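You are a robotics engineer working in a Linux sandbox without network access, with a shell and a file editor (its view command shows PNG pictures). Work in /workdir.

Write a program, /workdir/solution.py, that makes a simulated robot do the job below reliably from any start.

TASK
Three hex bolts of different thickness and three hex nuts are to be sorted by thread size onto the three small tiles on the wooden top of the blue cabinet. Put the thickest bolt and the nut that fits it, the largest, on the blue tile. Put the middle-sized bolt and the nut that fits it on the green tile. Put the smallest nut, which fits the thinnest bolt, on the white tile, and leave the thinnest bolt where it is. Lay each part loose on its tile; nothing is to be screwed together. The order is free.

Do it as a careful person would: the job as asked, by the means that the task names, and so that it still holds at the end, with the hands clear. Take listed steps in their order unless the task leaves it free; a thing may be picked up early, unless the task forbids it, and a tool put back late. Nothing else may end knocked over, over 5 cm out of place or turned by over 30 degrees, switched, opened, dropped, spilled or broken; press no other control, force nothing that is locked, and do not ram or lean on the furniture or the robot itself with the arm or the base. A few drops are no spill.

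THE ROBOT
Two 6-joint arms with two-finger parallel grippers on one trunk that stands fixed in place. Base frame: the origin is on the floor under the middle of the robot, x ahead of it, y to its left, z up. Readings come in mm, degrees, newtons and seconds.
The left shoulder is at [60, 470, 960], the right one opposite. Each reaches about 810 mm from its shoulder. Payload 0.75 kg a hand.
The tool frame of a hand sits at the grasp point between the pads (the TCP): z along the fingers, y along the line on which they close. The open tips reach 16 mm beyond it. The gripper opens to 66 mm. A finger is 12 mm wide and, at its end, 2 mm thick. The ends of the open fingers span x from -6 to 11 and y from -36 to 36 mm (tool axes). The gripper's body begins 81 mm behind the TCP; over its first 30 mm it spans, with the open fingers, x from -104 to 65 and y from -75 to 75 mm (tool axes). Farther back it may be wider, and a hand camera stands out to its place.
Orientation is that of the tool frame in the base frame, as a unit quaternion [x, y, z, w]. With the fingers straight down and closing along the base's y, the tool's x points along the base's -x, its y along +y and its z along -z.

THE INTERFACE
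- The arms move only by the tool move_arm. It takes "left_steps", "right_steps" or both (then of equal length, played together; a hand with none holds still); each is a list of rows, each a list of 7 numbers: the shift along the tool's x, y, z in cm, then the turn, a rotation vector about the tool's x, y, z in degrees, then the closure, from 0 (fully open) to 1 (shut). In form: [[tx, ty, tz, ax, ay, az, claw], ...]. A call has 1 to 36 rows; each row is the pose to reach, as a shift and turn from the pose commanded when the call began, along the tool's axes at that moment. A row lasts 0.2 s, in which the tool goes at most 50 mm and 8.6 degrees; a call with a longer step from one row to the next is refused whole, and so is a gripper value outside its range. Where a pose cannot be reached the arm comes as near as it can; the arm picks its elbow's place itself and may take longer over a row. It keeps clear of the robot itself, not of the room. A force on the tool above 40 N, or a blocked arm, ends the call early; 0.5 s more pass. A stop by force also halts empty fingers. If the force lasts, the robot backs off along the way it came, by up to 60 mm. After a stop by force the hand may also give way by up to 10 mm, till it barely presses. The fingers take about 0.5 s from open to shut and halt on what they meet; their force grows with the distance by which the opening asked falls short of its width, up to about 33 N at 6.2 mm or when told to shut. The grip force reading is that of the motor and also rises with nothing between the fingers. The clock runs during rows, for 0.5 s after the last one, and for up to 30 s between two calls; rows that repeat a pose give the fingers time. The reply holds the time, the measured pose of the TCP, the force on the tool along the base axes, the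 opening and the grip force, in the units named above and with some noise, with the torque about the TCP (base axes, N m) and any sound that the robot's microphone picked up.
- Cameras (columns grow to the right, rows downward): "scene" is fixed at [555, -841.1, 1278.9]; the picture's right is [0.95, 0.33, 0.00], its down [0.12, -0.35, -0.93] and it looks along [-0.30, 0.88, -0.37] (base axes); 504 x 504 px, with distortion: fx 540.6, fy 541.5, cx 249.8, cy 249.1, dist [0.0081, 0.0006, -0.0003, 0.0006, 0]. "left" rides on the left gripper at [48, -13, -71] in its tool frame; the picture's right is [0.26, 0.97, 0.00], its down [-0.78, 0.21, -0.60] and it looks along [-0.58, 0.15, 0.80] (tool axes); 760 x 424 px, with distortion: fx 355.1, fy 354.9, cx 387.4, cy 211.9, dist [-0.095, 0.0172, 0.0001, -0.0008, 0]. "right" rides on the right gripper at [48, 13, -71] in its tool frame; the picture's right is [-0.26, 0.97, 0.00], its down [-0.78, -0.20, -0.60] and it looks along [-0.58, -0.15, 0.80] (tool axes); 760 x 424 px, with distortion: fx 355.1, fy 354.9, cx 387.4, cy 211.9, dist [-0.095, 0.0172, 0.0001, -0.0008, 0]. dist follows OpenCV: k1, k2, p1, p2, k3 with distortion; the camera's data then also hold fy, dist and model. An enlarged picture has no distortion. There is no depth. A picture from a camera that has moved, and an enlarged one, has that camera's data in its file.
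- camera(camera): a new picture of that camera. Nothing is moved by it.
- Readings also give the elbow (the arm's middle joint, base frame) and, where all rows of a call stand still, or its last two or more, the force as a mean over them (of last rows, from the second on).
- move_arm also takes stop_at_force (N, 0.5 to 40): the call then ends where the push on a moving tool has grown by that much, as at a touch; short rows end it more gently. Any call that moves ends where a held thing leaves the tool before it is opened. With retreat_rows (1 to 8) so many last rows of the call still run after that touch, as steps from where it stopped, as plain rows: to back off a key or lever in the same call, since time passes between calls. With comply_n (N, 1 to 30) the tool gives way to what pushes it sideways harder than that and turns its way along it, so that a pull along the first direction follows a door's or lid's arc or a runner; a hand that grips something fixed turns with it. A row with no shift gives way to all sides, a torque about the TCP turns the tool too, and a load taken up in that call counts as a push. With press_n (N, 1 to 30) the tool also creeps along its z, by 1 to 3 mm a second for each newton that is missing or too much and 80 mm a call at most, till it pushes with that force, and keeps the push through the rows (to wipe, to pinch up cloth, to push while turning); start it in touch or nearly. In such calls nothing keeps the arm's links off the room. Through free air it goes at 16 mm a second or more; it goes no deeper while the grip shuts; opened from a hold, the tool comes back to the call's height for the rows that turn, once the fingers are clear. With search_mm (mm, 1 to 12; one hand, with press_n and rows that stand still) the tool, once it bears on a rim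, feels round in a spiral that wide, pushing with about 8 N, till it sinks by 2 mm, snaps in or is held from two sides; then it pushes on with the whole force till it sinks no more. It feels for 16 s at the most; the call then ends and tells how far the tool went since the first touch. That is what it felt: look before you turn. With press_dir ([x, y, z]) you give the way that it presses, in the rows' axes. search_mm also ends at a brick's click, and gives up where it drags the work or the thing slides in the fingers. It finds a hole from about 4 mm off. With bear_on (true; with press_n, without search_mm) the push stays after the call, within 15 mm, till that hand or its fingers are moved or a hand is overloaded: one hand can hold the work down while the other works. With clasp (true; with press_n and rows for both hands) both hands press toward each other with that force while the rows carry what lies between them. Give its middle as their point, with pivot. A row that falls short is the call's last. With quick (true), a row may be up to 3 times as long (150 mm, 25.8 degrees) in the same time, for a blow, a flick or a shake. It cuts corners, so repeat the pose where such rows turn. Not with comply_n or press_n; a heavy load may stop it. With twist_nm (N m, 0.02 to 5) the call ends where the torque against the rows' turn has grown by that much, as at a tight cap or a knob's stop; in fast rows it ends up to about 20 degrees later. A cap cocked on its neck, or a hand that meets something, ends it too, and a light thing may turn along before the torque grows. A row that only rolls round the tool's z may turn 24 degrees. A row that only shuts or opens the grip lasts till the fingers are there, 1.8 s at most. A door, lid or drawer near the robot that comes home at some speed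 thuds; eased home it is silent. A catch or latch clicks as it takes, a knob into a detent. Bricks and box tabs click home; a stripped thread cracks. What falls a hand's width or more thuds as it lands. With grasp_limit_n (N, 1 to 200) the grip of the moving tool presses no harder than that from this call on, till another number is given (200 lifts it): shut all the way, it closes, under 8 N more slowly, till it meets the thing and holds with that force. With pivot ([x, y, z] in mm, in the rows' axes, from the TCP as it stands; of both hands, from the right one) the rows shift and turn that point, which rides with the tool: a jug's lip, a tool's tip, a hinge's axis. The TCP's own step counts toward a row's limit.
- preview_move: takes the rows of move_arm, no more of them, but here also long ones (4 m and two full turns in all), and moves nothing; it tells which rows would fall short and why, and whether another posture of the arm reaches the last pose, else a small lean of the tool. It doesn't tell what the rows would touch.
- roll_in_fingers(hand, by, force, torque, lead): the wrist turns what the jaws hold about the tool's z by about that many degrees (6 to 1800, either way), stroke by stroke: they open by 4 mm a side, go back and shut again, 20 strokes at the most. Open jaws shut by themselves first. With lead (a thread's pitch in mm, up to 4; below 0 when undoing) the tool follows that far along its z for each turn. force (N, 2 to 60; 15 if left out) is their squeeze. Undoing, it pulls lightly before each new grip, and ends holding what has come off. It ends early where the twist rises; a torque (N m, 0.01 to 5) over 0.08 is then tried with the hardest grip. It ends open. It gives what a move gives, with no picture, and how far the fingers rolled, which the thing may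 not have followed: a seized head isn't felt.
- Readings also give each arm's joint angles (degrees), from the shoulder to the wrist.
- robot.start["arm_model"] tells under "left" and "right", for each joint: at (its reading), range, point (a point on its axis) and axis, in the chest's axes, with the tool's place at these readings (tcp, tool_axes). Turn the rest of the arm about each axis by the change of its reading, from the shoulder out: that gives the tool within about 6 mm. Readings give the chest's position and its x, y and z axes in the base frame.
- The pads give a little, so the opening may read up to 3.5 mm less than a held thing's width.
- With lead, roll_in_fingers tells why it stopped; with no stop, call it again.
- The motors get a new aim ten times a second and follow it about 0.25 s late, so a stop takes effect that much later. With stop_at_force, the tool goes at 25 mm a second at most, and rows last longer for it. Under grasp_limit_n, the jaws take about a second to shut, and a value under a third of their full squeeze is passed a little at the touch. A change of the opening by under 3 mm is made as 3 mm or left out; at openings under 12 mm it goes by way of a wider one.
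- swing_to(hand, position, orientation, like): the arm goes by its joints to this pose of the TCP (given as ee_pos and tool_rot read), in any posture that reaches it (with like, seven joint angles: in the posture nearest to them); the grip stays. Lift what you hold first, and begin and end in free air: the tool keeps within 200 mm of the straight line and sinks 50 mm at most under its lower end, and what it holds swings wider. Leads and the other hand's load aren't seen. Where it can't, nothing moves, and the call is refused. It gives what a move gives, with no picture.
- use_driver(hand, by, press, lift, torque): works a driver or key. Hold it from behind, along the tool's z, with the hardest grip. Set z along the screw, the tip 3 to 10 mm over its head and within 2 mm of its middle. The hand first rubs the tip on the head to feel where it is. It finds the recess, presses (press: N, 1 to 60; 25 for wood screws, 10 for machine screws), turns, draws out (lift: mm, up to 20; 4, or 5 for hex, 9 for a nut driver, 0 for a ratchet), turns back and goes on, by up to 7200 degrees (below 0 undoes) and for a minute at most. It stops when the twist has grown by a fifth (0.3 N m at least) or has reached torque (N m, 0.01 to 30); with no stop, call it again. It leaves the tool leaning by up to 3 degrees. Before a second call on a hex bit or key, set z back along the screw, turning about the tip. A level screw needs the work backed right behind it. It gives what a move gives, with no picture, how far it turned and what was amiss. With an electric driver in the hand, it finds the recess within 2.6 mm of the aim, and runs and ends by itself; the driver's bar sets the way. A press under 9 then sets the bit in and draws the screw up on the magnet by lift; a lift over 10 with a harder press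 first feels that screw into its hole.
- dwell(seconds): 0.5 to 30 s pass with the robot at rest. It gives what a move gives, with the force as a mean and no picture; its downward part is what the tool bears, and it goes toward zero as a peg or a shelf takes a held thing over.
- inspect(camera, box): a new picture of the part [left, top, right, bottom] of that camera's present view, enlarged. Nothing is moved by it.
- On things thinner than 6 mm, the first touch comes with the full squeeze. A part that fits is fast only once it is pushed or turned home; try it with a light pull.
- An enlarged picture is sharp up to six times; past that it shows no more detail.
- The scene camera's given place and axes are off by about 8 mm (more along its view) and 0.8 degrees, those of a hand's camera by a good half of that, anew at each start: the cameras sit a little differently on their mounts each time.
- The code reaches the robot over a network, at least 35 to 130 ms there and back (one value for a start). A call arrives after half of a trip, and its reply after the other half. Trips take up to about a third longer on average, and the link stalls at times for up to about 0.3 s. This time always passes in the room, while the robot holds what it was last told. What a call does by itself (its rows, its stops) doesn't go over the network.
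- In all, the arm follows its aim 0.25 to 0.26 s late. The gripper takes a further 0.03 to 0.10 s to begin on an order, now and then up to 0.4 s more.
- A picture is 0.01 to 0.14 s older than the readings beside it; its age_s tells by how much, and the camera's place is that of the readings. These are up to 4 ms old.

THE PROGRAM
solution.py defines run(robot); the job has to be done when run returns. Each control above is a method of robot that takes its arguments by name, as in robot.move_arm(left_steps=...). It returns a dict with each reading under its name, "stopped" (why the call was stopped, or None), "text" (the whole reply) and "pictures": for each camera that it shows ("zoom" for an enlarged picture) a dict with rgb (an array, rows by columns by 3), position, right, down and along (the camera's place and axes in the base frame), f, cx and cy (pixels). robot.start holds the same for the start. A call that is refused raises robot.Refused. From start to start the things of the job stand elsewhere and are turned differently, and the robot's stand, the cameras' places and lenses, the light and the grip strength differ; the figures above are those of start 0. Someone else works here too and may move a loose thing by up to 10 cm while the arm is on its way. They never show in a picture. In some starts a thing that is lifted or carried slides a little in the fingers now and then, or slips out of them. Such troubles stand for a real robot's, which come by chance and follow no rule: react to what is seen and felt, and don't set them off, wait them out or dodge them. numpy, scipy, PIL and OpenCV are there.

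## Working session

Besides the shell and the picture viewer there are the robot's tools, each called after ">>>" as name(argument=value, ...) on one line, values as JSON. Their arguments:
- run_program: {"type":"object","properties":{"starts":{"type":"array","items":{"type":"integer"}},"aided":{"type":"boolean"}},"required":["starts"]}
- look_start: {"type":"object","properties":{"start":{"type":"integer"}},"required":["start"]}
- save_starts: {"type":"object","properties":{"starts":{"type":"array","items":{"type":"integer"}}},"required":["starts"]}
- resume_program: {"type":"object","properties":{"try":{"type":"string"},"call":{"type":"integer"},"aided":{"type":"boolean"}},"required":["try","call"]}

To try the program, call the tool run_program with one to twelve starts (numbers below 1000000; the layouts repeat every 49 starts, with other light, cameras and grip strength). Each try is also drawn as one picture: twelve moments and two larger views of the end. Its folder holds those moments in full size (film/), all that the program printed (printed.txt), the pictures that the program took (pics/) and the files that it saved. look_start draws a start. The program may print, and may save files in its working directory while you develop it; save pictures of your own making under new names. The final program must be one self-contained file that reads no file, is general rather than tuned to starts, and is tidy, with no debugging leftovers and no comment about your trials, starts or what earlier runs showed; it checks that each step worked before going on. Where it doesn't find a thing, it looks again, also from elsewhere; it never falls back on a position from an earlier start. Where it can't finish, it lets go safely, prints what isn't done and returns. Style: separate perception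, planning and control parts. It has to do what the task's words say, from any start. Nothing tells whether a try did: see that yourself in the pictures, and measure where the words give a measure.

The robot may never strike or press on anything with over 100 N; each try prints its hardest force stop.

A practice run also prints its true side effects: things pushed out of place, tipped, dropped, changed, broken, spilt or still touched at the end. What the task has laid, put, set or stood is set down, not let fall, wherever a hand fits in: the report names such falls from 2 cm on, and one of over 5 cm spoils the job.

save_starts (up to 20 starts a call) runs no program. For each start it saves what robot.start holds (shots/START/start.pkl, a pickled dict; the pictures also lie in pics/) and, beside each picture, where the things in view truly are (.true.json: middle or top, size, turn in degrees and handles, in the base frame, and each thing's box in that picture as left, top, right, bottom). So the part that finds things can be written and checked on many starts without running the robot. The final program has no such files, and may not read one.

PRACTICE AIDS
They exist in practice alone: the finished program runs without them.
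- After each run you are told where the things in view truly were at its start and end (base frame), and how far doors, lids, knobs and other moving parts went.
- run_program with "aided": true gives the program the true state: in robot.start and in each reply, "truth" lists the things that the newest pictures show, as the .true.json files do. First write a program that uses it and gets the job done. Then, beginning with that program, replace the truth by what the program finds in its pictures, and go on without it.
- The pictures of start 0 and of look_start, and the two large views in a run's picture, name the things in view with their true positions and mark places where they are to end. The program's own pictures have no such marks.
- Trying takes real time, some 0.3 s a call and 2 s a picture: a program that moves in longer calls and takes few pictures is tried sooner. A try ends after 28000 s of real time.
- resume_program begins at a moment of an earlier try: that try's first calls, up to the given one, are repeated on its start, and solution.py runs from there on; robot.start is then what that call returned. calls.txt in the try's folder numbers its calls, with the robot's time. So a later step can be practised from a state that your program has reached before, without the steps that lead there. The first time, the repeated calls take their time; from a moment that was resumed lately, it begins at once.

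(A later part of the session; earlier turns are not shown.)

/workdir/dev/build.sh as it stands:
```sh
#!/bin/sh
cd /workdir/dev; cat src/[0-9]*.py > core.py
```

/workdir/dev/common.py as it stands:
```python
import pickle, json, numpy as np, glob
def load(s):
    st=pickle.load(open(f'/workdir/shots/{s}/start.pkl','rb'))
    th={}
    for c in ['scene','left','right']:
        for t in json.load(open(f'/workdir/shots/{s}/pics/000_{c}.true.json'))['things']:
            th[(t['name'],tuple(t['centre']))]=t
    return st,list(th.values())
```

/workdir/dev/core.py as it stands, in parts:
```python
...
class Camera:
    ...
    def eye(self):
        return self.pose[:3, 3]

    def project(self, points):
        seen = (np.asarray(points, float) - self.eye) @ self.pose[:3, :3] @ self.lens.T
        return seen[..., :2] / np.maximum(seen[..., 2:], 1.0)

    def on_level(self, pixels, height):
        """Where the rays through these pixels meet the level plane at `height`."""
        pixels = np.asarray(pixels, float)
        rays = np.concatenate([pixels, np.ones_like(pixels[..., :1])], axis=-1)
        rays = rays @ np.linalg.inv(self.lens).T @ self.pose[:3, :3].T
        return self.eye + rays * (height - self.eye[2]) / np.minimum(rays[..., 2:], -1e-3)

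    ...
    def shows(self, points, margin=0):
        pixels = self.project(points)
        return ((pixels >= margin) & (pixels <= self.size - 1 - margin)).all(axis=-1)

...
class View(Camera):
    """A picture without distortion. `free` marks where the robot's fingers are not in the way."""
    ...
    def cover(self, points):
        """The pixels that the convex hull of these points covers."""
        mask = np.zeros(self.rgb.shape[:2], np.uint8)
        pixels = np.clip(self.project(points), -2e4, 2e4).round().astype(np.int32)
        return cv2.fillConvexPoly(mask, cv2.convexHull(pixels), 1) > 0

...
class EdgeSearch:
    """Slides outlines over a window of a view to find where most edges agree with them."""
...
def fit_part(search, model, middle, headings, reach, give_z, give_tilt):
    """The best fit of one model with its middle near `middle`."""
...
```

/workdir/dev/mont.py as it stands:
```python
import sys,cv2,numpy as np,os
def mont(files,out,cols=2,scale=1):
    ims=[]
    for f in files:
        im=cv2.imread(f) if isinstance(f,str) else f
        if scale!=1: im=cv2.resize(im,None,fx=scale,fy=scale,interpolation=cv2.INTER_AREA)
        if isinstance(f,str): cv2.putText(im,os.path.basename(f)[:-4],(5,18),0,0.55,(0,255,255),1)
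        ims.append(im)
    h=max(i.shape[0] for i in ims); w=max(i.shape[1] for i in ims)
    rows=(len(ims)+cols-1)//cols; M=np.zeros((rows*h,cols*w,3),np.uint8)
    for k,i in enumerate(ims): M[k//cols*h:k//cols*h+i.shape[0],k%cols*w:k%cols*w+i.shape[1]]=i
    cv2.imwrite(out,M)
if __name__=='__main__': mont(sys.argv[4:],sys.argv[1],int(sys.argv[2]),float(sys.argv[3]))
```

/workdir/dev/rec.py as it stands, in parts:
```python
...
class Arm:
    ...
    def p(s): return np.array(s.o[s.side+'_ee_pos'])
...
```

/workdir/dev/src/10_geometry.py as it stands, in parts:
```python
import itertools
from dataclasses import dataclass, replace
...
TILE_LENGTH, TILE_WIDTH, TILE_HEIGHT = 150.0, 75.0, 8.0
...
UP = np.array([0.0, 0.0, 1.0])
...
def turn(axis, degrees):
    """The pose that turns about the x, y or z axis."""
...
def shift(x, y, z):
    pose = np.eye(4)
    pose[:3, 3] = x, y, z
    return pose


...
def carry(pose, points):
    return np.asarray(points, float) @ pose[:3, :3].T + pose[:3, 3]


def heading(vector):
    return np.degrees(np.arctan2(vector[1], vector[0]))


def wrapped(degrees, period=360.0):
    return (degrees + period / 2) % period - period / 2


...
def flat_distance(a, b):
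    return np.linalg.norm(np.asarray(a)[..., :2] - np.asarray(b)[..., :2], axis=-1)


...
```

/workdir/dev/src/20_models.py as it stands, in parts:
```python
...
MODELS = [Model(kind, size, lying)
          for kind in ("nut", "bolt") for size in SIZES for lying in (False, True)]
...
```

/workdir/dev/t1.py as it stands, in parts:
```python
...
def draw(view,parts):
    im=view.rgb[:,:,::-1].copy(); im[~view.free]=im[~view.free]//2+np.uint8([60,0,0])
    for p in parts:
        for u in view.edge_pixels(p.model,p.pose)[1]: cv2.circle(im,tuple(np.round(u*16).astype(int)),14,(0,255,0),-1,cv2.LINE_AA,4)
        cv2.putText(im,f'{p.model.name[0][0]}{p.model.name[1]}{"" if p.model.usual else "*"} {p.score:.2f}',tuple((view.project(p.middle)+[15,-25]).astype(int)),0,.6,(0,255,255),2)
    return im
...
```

View /workdir/dev/v/m.png

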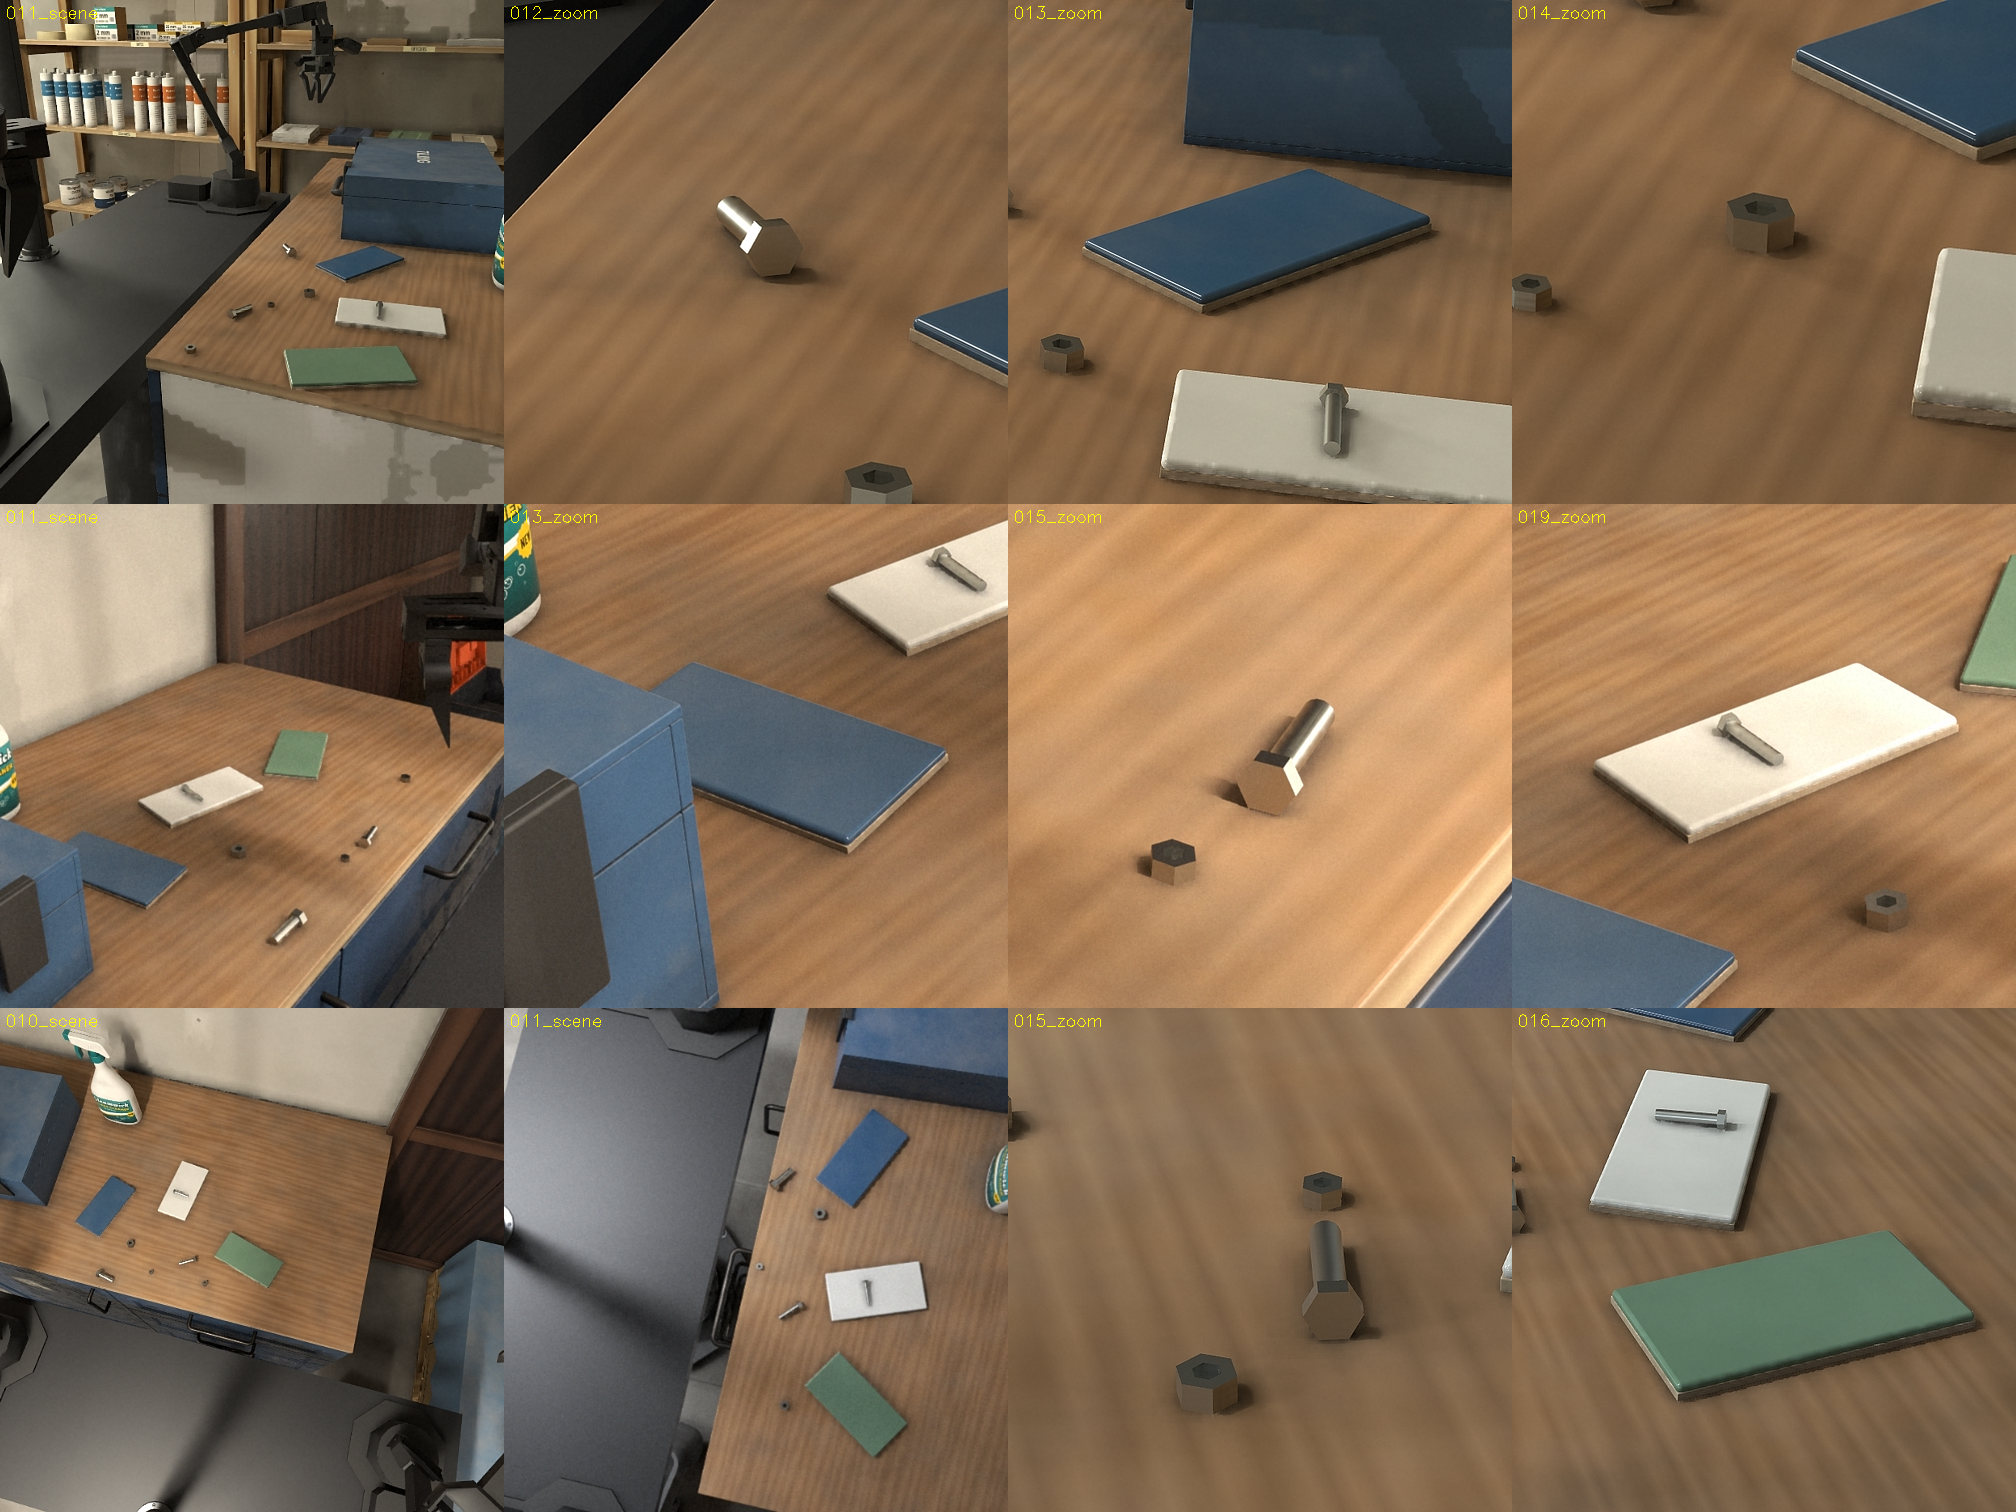

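```bash
cd /workdir/dev; cat > src/40_finding.py <<'E'
# =============================================================================
# Perception: surfaces, tiles and loose parts
# =============================================================================

# Colours are (log red/green, log blue/green); those of the surfaces count from the wood's,
# which takes out the light's and the camera's cast.
WOOD_COLOUR = np.array([0.25, -0.31])
SURFACE_COLOURS = {"blue": (-0.55, 0.53), "green": (-0.44, 0.08), "white": (-0.23, 0.24), "wood": (0, 0)}
TILE_COLOURS = ("blue", "green", "white")
GLAZE_INSET, GLAZE_HEIGHT = 0.7, 3.0
GOOD_FIT, FAIR_FIT = 0.6, 0.42


@dataclass
class Tile:
    colour: str
    pose: np.ndarray  # the middle of its top, with x along its length

    @property
    def place(self):
        return self.pose[:3, 3]

    @property
    def corners(self):
        signs = np.array([[1, 1, 0], [-1, 1, 0], [-1, -1, 0], [1, -1, 0]])
        return carry(self.pose, signs * [TILE_LENGTH / 2, TILE_WIDTH / 2, 0])

    def margin(self, points):
        """How far inside the tile's edge the outermost of the points lies."""
        local = np.abs(carry(np.linalg.inv(self.pose), points)[..., :2])
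        return ([TILE_LENGTH / 2, TILE_WIDTH / 2] - local).min()


@dataclass
class Blob:
    """Something small that stands out from the surface on which it lies."""
    evidence: np.ndarray
    middle: np.ndarray
    support: float


def disc(diameter):
    side = 2 * max(1, round(diameter / 2)) + 1
    return cv2.getStructuringElement(cv2.MORPH_ELLIPSE, (side, side))


def grown(mask, pixels):
    return cv2.distanceTransform((~mask).astype(np.uint8), cv2.DIST_L2, 3) <= pixels


def patches(mask, least_area):
    """The outlines of a mask's larger patches."""
    outlines = cv2.findContours(mask.astype(np.uint8), cv2.RETR_EXTERNAL, cv2.CHAIN_APPROX_NONE)[0]
    return [outline for outline in outlines if cv2.contourArea(outline) > least_area]


def filled(outline, like):
    return cv2.drawContours(np.zeros(like.shape, np.uint8), [outline], -1, 1, -1) > 0


@functools.lru_cache(maxsize=4)
def surfaces(view):
    """For the wood and for each tile's colour, the pixels that show it."""
    logs = np.log(cv2.GaussianBlur(view.rgb.astype(np.float32), (0, 0), 0.9) + 4)
    colour, light = logs[..., [0, 2]] - logs[..., 1:2], logs[..., 1]
    usable = view.free & (light > np.log(22))
    wood, wood_light = WOOD_COLOUR, np.median(light)
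    for spread in (0.16, 0.12, 0.08):
        near = usable & (np.linalg.norm(colour - wood, axis=2) < spread)
        if near.mean() > 0.01:
            wood, wood_light = np.median(colour[near], axis=0), np.median(light[near])
    distances = np.array([np.linalg.norm(colour - wood - offset, axis=2) for offset in SURFACE_COLOURS.values()])
    nearest = np.where(usable & (distances.min(axis=0) < 0.25), distances.argmin(axis=0), -1)
    masks = {name: nearest == index for index, name in enumerate(SURFACE_COLOURS)}
    masks["white"] &= light > wood_light - 0.05
    return masks


def measure_levels(view):
    """For each whole tile in view, its middle on the table, judged by how large it looks."""
    masks, found = surfaces(view), []
    for colour in TILE_COLOURS:
        for outline in patches(cv2.morphologyEx(masks[colour].astype(np.uint8), cv2.MORPH_OPEN, disc(2)), 500):
            patch = filled(outline, view.free)
            rim = grown(patch, 0.2 * np.sqrt(patch.sum())) & ~grown(patch, 3)
            cut_off = patch[[0, -1]].any() or patch[:, [0, -1]].any() or (grown(patch, 2) & ~view.free).any()
            rays = view.on_level(outline[:, 0], view.eye[2] - 1000) - view.eye
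            flat = rays[:, :2].astype(np.float32)
            middle, sides, angle = cv2.minAreaRect(flat)
            smear = GLAZE_HEIGHT / 1000 * np.abs(turn("z", angle)[:2, :2].T @ middle)
            expected = np.array([TILE_LENGTH, TILE_WIDTH])[::1 if sides[0] > sides[1] else -1]
            shares = (expected - 2 * GLAZE_INSET + smear) / sides
            if (not cut_off and masks["wood"][rim].mean() > 0.5 and abs(np.log(shares[0] / shares[1])) < 0.15
                    and cv2.contourArea(flat) > 0.82 * sides[0] * sides[1] and np.hypot(*middle) < 3700):
                top = view.eye + np.r_[middle, -1000] * np.average(shares, weights=expected ** 2)
                found.append(top - UP * (TILE_HEIGHT - GLAZE_HEIGHT / 2))
    return found


def from_above(view, image, frame, cell, cells, outside=0):
    """An image that belongs to the view, laid out on a level grid around `frame`'s origin."""
    steps = np.arange(-cells, cells + 1) * cell
    grid = carry(frame, np.stack(np.meshgrid(steps, steps, [0.0], indexing="ij"), axis=-1)[:, :, 0])
    return cv2.remap(image.astype(np.float32), view.project(grid).astype(np.float32), None,
                     cv2.INTER_LINEAR, borderValue=outside)


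def match_tile(view, guess, reach, turns, cell):
    """The tile near `guess` that best parts its colour from the wood, and how well (2 at best).

    What the view leaves open, as when it shows only one edge, stays as guessed.
    """
    masks, rim = surfaces(view), 10.0
    votes = masks[guess.colour].astype(np.float32) - masks["wood"]
    steps = np.arange(-round(reach / cell), round(reach / cell) + 1)
    cells = steps[-1] + round((TILE_LENGTH / 2 + rim) / cell) + 1
    inner, outer = (2 * np.round((np.array([TILE_WIDTH, TILE_LENGTH]) / 2 + more) / cell - 0.5).astype(int) + 1
                    for more in (0, rim))
    best = (-np.inf, 0.0, guess)
    for angle in turns:
        frame = guess.pose @ turn("z", angle)
        laid = from_above(view, votes, frame, cell, cells)
        inside, whole = (cv2.boxFilter(laid, -1, tuple(box.tolist()), normalize=False) for box in (inner, outer))
        score = inside / inner.prod() - (whole - inside) / (outer.prod() - inner.prod())
        score = score[np.ix_(steps + cells, steps + cells)]
        merit = score - 0.03 * (steps[:, None] ** 2 + steps ** 2) / steps[-1] ** 2 - 1e-4 * abs(angle)
        i, j = np.unravel_index(merit.argmax(), merit.shape)
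        if merit[i, j] > best[0]:
            best = merit[i, j], score[i, j], Tile(guess.colour, frame @ shift(steps[i] * cell, steps[j] * cell, 0))
    return best[2], best[1]


def standing_out(view, region, scale):
    """How much each pixel of a region differs from its surface: fully if metal, a little if dark."""
    image = cv2.GaussianBlur(view.rgb, (0, 0), max(0.5, 0.25 * scale))
    image[~region] = np.median(image[region], axis=0)
    surface = cv2.medianBlur(image, 2 * min(100, round(20 * scale)) + 1).astype(np.float32) + 4
    image, size = image.astype(np.float32) + 4, np.linalg.norm(surface, axis=2)
    brightness = (image * surface).sum(axis=2) / size ** 2
    tint = np.linalg.norm(image - brightness[..., None] * surface, axis=2) / size
    metal = np.clip(np.maximum((tint - 0.05) / 0.04, (brightness - 1.4) / 0.2), 0, 1)
    return region * np.maximum(metal, 0.3 * np.clip((0.75 - brightness) / 0.15, 0, 1))


def surface_regions(view, scale):
    """Each surface's name and its extent in the picture, with whatever lies on it; tiles first."""
    masks, regions = surfaces(view), []
    for colour in TILE_COLOURS:
        plain = cv2.morphologyEx(masks[colour].astype(np.uint8), cv2.MORPH_OPEN, disc(2 * scale))
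        regions += [(colour, filled(cv2.convexHull(outline), plain))
                    for outline in patches(plain, 900 * scale ** 2)]
    wood = np.zeros_like(view.free)
    for outline in patches(masks["wood"], 900 * scale ** 2):
        wood |= filled(outline, wood)
    wood = ~grown(~grown(wood, 12 * scale), 12 * scale)
    for colour, region in regions:
        wood &= ~grown(region & masks[colour], 3 * scale + 1)
    return [(name, ~grown(~(region & view.free), scale + 1)) for name, region in regions + [("wood", wood)]]


def find_blobs(view, level, tiles):
    """Small things on the wood and on the known tiles."""
    scale = view.scale(view.on_level(view.size / 2, level))
    blobs = []
    for name, region in surface_regions(view, scale):
        if not region.any() or (name != "wood" and name not in tiles):
            continue
        support = level + (0 if name == "wood" else TILE_HEIGHT)
        evidence = standing_out(view, region, scale)
        solid = cv2.GaussianBlur(np.minimum(evidence, 0.3), (0, 0), max(0.5, 0.8 * scale)) > 0.16
        for outline in patches(grown(solid, 2.5 * scale), 0):
            weights = evidence * filled(outline, solid)
            moments = cv2.moments(weights)
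            middle = view.on_level(np.array([moments["m10"], moments["m01"]]) / moments["m00"], support + 4)
            area = (solid & (weights > 0)).sum() / view.scale(middle) ** 2
            length = max(cv2.minAreaRect(outline)[1]) / view.scale(middle)
            if 12 < area < 2000 and length < 110 and (name == "wood" or tiles[name].margin(middle) > -25):
                blobs.append(Blob(weights, middle, support))
    return blobs


def identify(view, blob, models, give_z, give_tilt, rises=(0,)):
    """Fits of the models to a blob, best first. Leaving the blob uncovered counts against a fit.

    `rises` are the errors in the surface's height that are tried.
    """
    pixels = np.argwhere(blob.evidence > 0.2)[:, ::-1]
    extent = np.linalg.norm(pixels - view.project(blob.middle), axis=1).max() / view.scale(blob.middle)
    search, fits = EdgeSearch(view, blob.middle, max(extent, 25) + 15), []
    for model, rise in itertools.product(models, rises):
        middle = view.on_level(view.project(blob.middle), blob.support + rise + model.middle[2])
        reach = max(extent - model.radius, 0) + 0.3 * model.radius + 3
        part = fit_part(search, model, middle, np.arange(0, model.symmetry, 5), reach, give_z, give_tilt)
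        covered = blob.evidence[silhouette(view, part, 0.7)].sum() / blob.evidence.sum()
        fits.append(replace(part, score=part.score - 0.5 * max(0, 0.9 - covered)))
    return sorted(fits, key=lambda part: -part.score)


def silhouette(view, part, margin):
    shapes = [view.cover(carry(part.pose, np.vstack(prism.rims))) for prism in part.model.prisms]
    return grown(np.any(shapes, axis=0), margin * view.scale(part.middle))


E
sed -i 's/^import itertools/import functools\nimport itertools/' src/10_geometry.py; ./build.sh
cat > t3.py <<'E'
from t1 import *
from common import load
for s in range(20):
    st,th=load(s); v=View(st['pictures']['scene']); t0=time.time()
    lv=measure_levels(v); z=np.median([p[2] for p in lv]); c=np.mean(lv,0)
    tt=dict(zip(['blue','white','green'],sorted([t for t in th if t['name']=='wall tile'],key=lambda t:-t['centre'][1])))
    out=''
    for col in TILE_COLOURS:
        t,sc=match_tile(v,Tile(col,shift(c[0],c[1],z+8)),480,range(-90,90,5),3)
        out+=f' | {t.place[:2]-tt[col]["centre"][:2]} {wrapped(heading(t.pose[:,0])-tt[col]["yaw"],180):3.0f} {sc:.2f}'
    print(s,np.array([p[2]-888 for p in lv]),out,round(time.time()-t0,1))
E
python3 t3.py
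cat > t4.py <<'E'
from t1 import *
ims=[]
for f in sys.argv[1:]:
    L=pickle.load(open(f'{f}/log.pkl','rb')); T=L[0][2]['truth']
    full=[View(r['pictures']['scene']) for n,a,r in L if n=='camera' and a['camera']=='scene'][0]
    Z=[View(r['pictures']['zoom']) for n,a,r in L if n=='inspect' and a['camera']=='scene']
    lv=measure_levels(full); lz=[p for v in Z for p in measure_levels(v)]; z=np.median([p[2] for p in lz or lv]); c=np.mean(lv,0)
    tiles={col:match_tile(full,Tile(col,shift(c[0],c[1],z+8)),480,range(-90,90,5),3)[0] for col in TILE_COLOURS}
    B=[b for b in find_blobs(full,z,tiles) if flat_distance(b.middle,c)<500]
    print(f,np.array([p[2]-888 for p in lv]),np.array([p[2]-888 for p in lz]),len(B),[tuple(b.middle[:2].astype(int).tolist()) for b in B])
    seen=[]
    for v in Z:
        if v.scale(v.on_level(v.size/2,z))<2.5: continue
        ps=[]
        for b in find_blobs(v,z,tiles):
            if not v.shows(b.middle,90) or any(flat_distance(b.middle,q)<5 for q in seen): continue
            seen.append(b.middle); t0=time.time()
            fits=identify(v,b,MODELS,6,.7); p=fits[0]; ps.append(p)
            t=min([t for t in T if 'hex' in t['name']],key=lambda t:flat_distance(t['centre'],p.middle))
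            print('   ',t['name'][5:],[(p.model.name[0][0]+str(p.model.name[1])+'*'*(not p.model.usual),round(float(p.score),2)) for p in fits[:3]],p.middle-t['centre'],round(time.time()-t0,1))
        ims.append(draw(v,ps))
mont(ims,'v/m.png',6,.6)
E
python3 t4.py ../runs/004_start* ../runs/003_start[26]
```

```text
0 [-3.1  3.9 17.6]  | [-4.0  6.6]  -1 1.22 | [-3.0 -0.4]  -3 1.57 | [-2.4  0.1]   4 1.29 0.7
1 [-17.7  -8.4  20.1]  | [ 14.2   5.6]   0 1.74 | [ 11.7   5.6]  -1 1.86 | [ 13.1   4.0]  -1 1.70 0.7
2 [-26.2   3.9  15.4]  | [  3.1 -11.5]  -2 1.80 | [ 0.9 -5.8]   2 1.68 | [ 1.5 -9.2]   1 1.84 0.6
3 [-2.3 22.8 39.3]  | [ 20.1 -11.7]  -2 1.71 | [20.5 -8.2]   2 1.78 | [ 20.7 -10.6]   0 1.78 0.7
4 [ 20.1]  | [ -0.1 -25.5]   1 1.18 | [ -4.3 -11.0]  -2 1.47 | [ -3.7 -16.5]   0 1.96 0.6
5 [-13.9   9.8  32.4]  | [ 17.9   1.9]   0 1.67 | [ 13.6   1.9]   1 1.79 | [ 14.4   1.7]   0 1.71 0.6
6 [-10.8   7.9  21.7]  | [-8.0 11.5]  -1 1.77 | [-12.3  14.3]   0 1.89 | [-11.6  14.5]   1 1.79 0.6
7 [-21.3   6.2  50.5]  | [ 14.4   6.7]  -2 1.62 | [ 10.1  10.2]   0 1.81 | [ 12.1   8.1]  -2 1.55 0.6
8 [-14.7  12.4  55.8]  | [-0.1  2.0]   2 1.58 | [ 3.1  1.1]   2 1.78 | [ 0.1  3.8]   2 1.55 0.6
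9 [-0.4  7.0 23.8]  | [ 3.6  4.9]   2 1.73 | [ 9.6  6.2]  -1 1.80 | [ 7.2  3.3]   0 1.77 0.6
10 [-29.6]  | [  4.5  26.6]  -1 1.34 | [ 1.3  4.5]   2 0.84 | [ 321.5  292.9] -73 1.03 0.6
11 [-15.2 -14.9  20.3]  | [-9.1 19.7]   1 1.68 | [-11.7  17.6]   0 1.81 | [-11.4  17.9]   1 1.61 0.6
12 [-24.0 -11.7  15.6]  | [ 7.5 -0.7]   2 1.67 | [ 8.9 -0.1]   0 1.87 | [ 6.6 -1.7]   0 1.72 0.6
13 [-19.3  -8.5  20.7]  | [ 3.8  9.7]   1 1.68 | [ 1.5  8.9]  -1 1.76 | [ 5.2  7.6]  -3 1.49 0.6
14 [-14.1 -10.6  14.9]  | [ 22.9   9.4]  -1 1.21 | [ 15.5   3.0]   0 1.60 | [ 23.3  12.2]   0 1.47 0.6
15 [-23.3   8.9  24.9]  | [  6.2 -23.9]   1 1.74 | [  2.8 -21.3]   2 1.76 | [  4.3 -21.0]  -2 1.75 0.6
16 [  6.7  24.9]  | [-18.9   8.7]  -1 1.30 | [-19.0  14.6]   1 1.67 | [-18.0  11.3]  -1 1.35 0.6
17 [-26.4   2.8  25.2]  | [-13.3 -13.6]   0 1.66 | [ -9.8 -10.5]   0 1.85 | [-13.2 -10.9]   2 1.68 0.6
18 [-19.4  -8.4  23.1]  | [ 6.0  1.1]  -1 1.61 | [ 5.8 -2.0]  -3 1.77 | [ 5.9  0.9]   0 1.65 0.6
19 [ 10.8  45.4]  | [-10.4   5.8]   2 1.32 | [-9.4 11.4]   1 1.84 | [-11.9   8.5]   2 1.70 0.6
../runs/004_start0 [-5.8  3.0 17.1] [  9.0   5.2   7.9  13.6] 19 [(399, 0), (472, -181), (507, -127), (241, -321), (285, -297), (240, -238), (314, -183), (349, -149), (681, -1), (395, -91), (465, -9), (500, 41), (380, 15), (241, -67), (513, 152), (494, 151), (315, 72), (240, 102), (241, 186)]
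    ten hex bolt [('b10', 0.39), ('n10*', 0.2), ('b8', 0.19)] [ 14.3 -10.8   3.1] 0.4
    ten hex bolt [('b10', 0.83), ('b6', 0.32), ('b8', 0.3)] [-6.1 17.5  3.3] 0.4
    ten hex nut [('b6', 0.29), ('b8', 0.23), ('b10', 0.18)] [ 27.4  65.0  14.7] 0.4
    ten hex nut [('n10', 0.8), ('n8*', 0.32), ('n8', 0.31)] [-2.3 -0.4  9.0] 0.4
    eight hex bolt [('b8', 0.69), ('b6', 0.32), ('b10', 0.25)] [-5.7  8.3  4.4] 0.4
    eight hex nut [('n8', 0.89), ('n10', 0.28), ('b8', 0.27)] [-2.2 -0.8  9.7] 0.4
    six hex nut [('n6', 0.75), ('n8', 0.31), ('b6', 0.25)] [-1.5 -3.0  9.9] 0.4
    six hex bolt [('b6', 0.27), ('b8', 0.24), ('n10', 0.17)] [ 33.0 -42.0   2.9] 0.4
    six hex bolt [('b6', 0.24), ('n10', 0.16), ('n6*', 0.1)] [ 16.7 -57.4  10.3] 0.4
    six hex bolt [('b6', 0.67), ('n10*', 0.55), ('b8', 0.37)] [-3.3  7.9  2.8] 0.4
../runs/004_start14 [-15.2 -10.7  13.0] [-4.4 -9.3  7.8 -5.7  6.2] 24 [(470, -128), (525, -45), (575, -360), (490, -253), (527, -251), (303, -234), (366, -121), (234, -84), (406, -78), (414, -46), (339, 19), (540, -91), (361, 145), (246, 199), (621, 80), (236, 246), (892, 67), (742, 142), (238, 314), (478, 275), (538, 278), (893, 170), (794, 221), (291, 388)]
    ten hex bolt [('n6*', 0.38), ('b6', 0.23), ('n6', 0.04)] [-57.3 -30.4 -11.9] 0.5
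    ten hex bolt [('b10', 0.91), ('n10*', 0.36), ('b8', 0.27)] [ 22.6  15.8 -10.1] 0.4
    ten hex nut [('n10', 0.88), ('n6*', 0.35), ('n8', 0.24)] [18.7  2.7 -4.3] 0.4
    ten hex nut [('n10', 0.43), ('n6*', 0.36), ('n10*', 0.24)] [18.7  2.7 -4.3] 0.9
    eight hex nut [('n8', 0.83), ('n10', 0.28), ('n6*', 0.27)] [15.8  1.9 -4.9] 0.4
    eight hex bolt [('b8', 0.76), ('n6*', 0.42), ('n6', 0.42)] [ 19.5  13.0 -12.7] 0.4
    six hex bolt [('b6', 0.81), ('b8', 0.3), ('n6*', 0.26)] [18.7  3.5 -8.3] 0.4
../runs/004_start16 [ 10.8  21.9] [ 12.3  25.7] 20 [(469, 290), (463, 269), (503, 226), (271, 362), (413, 423), (224, 289), (280, 232), (386, 284), (224, 206), (277, 176), (223, 59), (301, 18), (218, -98), (271, -245), (488, -255), (509, -255), (596, -257), (450, -368), (660, -258), (757, -288)]
    ten hex bolt [('b10', 0.73), ('b8', 0.38), ('b6', 0.31)] [-5.8  1.2  5.4] 0.5
    ten hex nut [('n10', 0.72), ('n8', 0.25), ('b10*', 0.23)] [-10.6   5.8  11.6] 0.4
    six hex nut [('n6', 0.74), ('n6*', 0.38), ('n8', 0.32)] [-11.0   8.7  11.7] 0.4
    eight hex bolt [('b10', 0.29), ('n6*', 0.23), ('n10*', 0.22)] [-11.9  19.1  17.3] 0.4
    eight hex bolt [('b8', 0.67), ('b6', 0.37), ('n10*', 0.28)] [-9.1  3.9  8.7] 0.4
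    eight hex nut [('n8', 0.75), ('n6', 0.24), ('n10', 0.23)] [-13.3  10.2  13.2] 0.4
    six hex bolt [('b6', 0.67), ('b8', 0.33), ('n6*', 0.17)] [-6.5 -1.4  7.4] 0.4
    ten hex nut [('b10*', -0.0), ('n10', -0.04), ('n8', -0.05)] [ 86.9  23.9  35.4] 0.4
../runs/004_start4 [-30.1  -0.9  18.7] [-15.4   2.4   3.0] 21 [(417, 216), (430, 14), (347, -342), (320, -344), (692, -262), (251, -337), (238, -269), (339, -184), (239, -107), (320, -41), (240, -54), (257, 15), (240, 16), (620, 175), (333, 117), (245, 118), (263, 160), (600, 302), (595, 327), (312, 323), (289, 452)]
    ten hex bolt [('b10', 0.72), ('b8', 0.27), ('n10*', 0.04)] [  4.4 -12.9 -10.7] 0.4
    ten hex nut [('n10', 0.86), ('b10*', 0.59), ('b6', 0.18)] [  2.8 -15.4   0.3] 0.3
    eight hex bolt [('b8', 0.56), ('n10*', 0.38), ('b6', 0.25)] [  4.4 -15.9  -1.8] 0.4
    eight hex nut [('n8', 0.71), ('b8*', 0.44), ('b6*', 0.29)] [ -0.1 -12.6   2.8] 0.4
    six hex nut [('n6', 0.96), ('b6*', 0.74), ('n6*', 0.38)] [  2.6 -13.4  -1.9] 0.4
    six hex bolt [('b6', 0.61), ('b8', 0.32), ('b10', 0.3)] [  3.6 -13.8  -3.3] 0.4
../runs/004_start8 [-14.7  12.2  51.7] [ 15.0  19.8  27.3  26.7] 12 [(513, 164), (382, -326), (402, -326), (309, 33), (303, 162), (263, 263), (349, 89), (357, 233), (372, 582), (738, 338), (707, 503), (821, 402)]
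    ten hex bolt [('b10', 0.72), ('n6*', 0.3), ('n10*', 0.27)] [-0.7 -0.3 13.2] 0.4
    eight hex bolt [('n6', 0.9), ('b6*', 0.51), ('n8*', 0.49)] [-49.1  72.7  20.7] 0.3
    ten hex nut [('n10', 0.88), ('b10*', 0.49), ('n10*', 0.4)] [-2.1 -1.4 19.8] 0.3
    eight hex nut [('n8', 0.83), ('b8*', 0.53), ('b10*', 0.43)] [-0.7 -2.2 24.2] 0.3
    eight hex bolt [('b8', 0.65), ('b6', 0.61), ('n6*', 0.41)] [-0.1 -1.3 19.6] 0.4
../runs/003_start2 [-22.8   3.6  17.6] [] 18 [(503, -51), (699, 253), (497, -291), (499, -258), (540, 111), (478, 243), (377, -111), (292, -360), (428, 354), (348, -1), (326, -84), (311, -156), (352, 97), (293, -77), (294, -28), (294, 12), (297, 73), (316, 391)]
    ten hex bolt [('b10', 0.79), ('b8', 0.52), ('b6', 0.41)] [ 3.1 -6.7 -7.0] 0.4
    ten hex nut [('n10', 0.82), ('b10*', 0.53), ('n10*', 0.25)] [ 3.0 -6.9 -0.9] 0.4
    eight hex bolt [('b8', 0.58), ('b6', 0.34), ('n6*', 0.14)] [ 2.5 -6.2 -1.2] 0.4
    eight hex nut [('n8', 0.84), ('b8*', 0.48), ('n10', 0.34)] [ 2.5 -5.6  3.5] 0.4
    six hex nut [('n6', 0.82), ('b6*', 0.54), ('n8*', 0.44)] [ 3.2 -6.2  3.2] 0.4
    six hex bolt [('b6', 0.72), ('n8*', 0.56), ('b8', 0.34)] [ 2.5 -7.8 -4.8] 0.4
../runs/003_start6 [-12.1   3.8  24.7] [] 19 [(448, 142), (481, 21), (635, 360), (393, 359), (452, -363), (358, 422), (424, -365), (360, -4), (362, -150), (341, -63), (311, 226), (241, 406), (271, 105), (305, -392), (232, 72), (231, 54), (230, 16), (231, -10), (226, -195)]
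    ten hex bolt [('b10', 0.59), ('b8', 0.31), ('n8*', 0.29)] [-8.0 16.5  0.4] 0.4
    ten hex nut [('n10', 0.75), ('b10*', 0.3), ('n6*', 0.26)] [-7.1 16.0  9.8] 0.4
    eight hex bolt [('b8', 0.7), ('b6', 0.5), ('b10', 0.28)] [-11.3  15.5  -0.7] 0.4
    eight hex nut [('n8', 0.77), ('b8*', 0.5), ('b10*', 0.29)] [-11.2  16.7   5.3] 0.4
    six hex nut [('n6', 0.82), ('b6*', 0.53), ('n8*', 0.38)] [-9.1 16.1  7.6] 0.4
    six hex bolt [('b8', 0.34), ('b6', 0.31), ('n6*', 0.19)] [  6.0  22.0   7.5] 0.4
```

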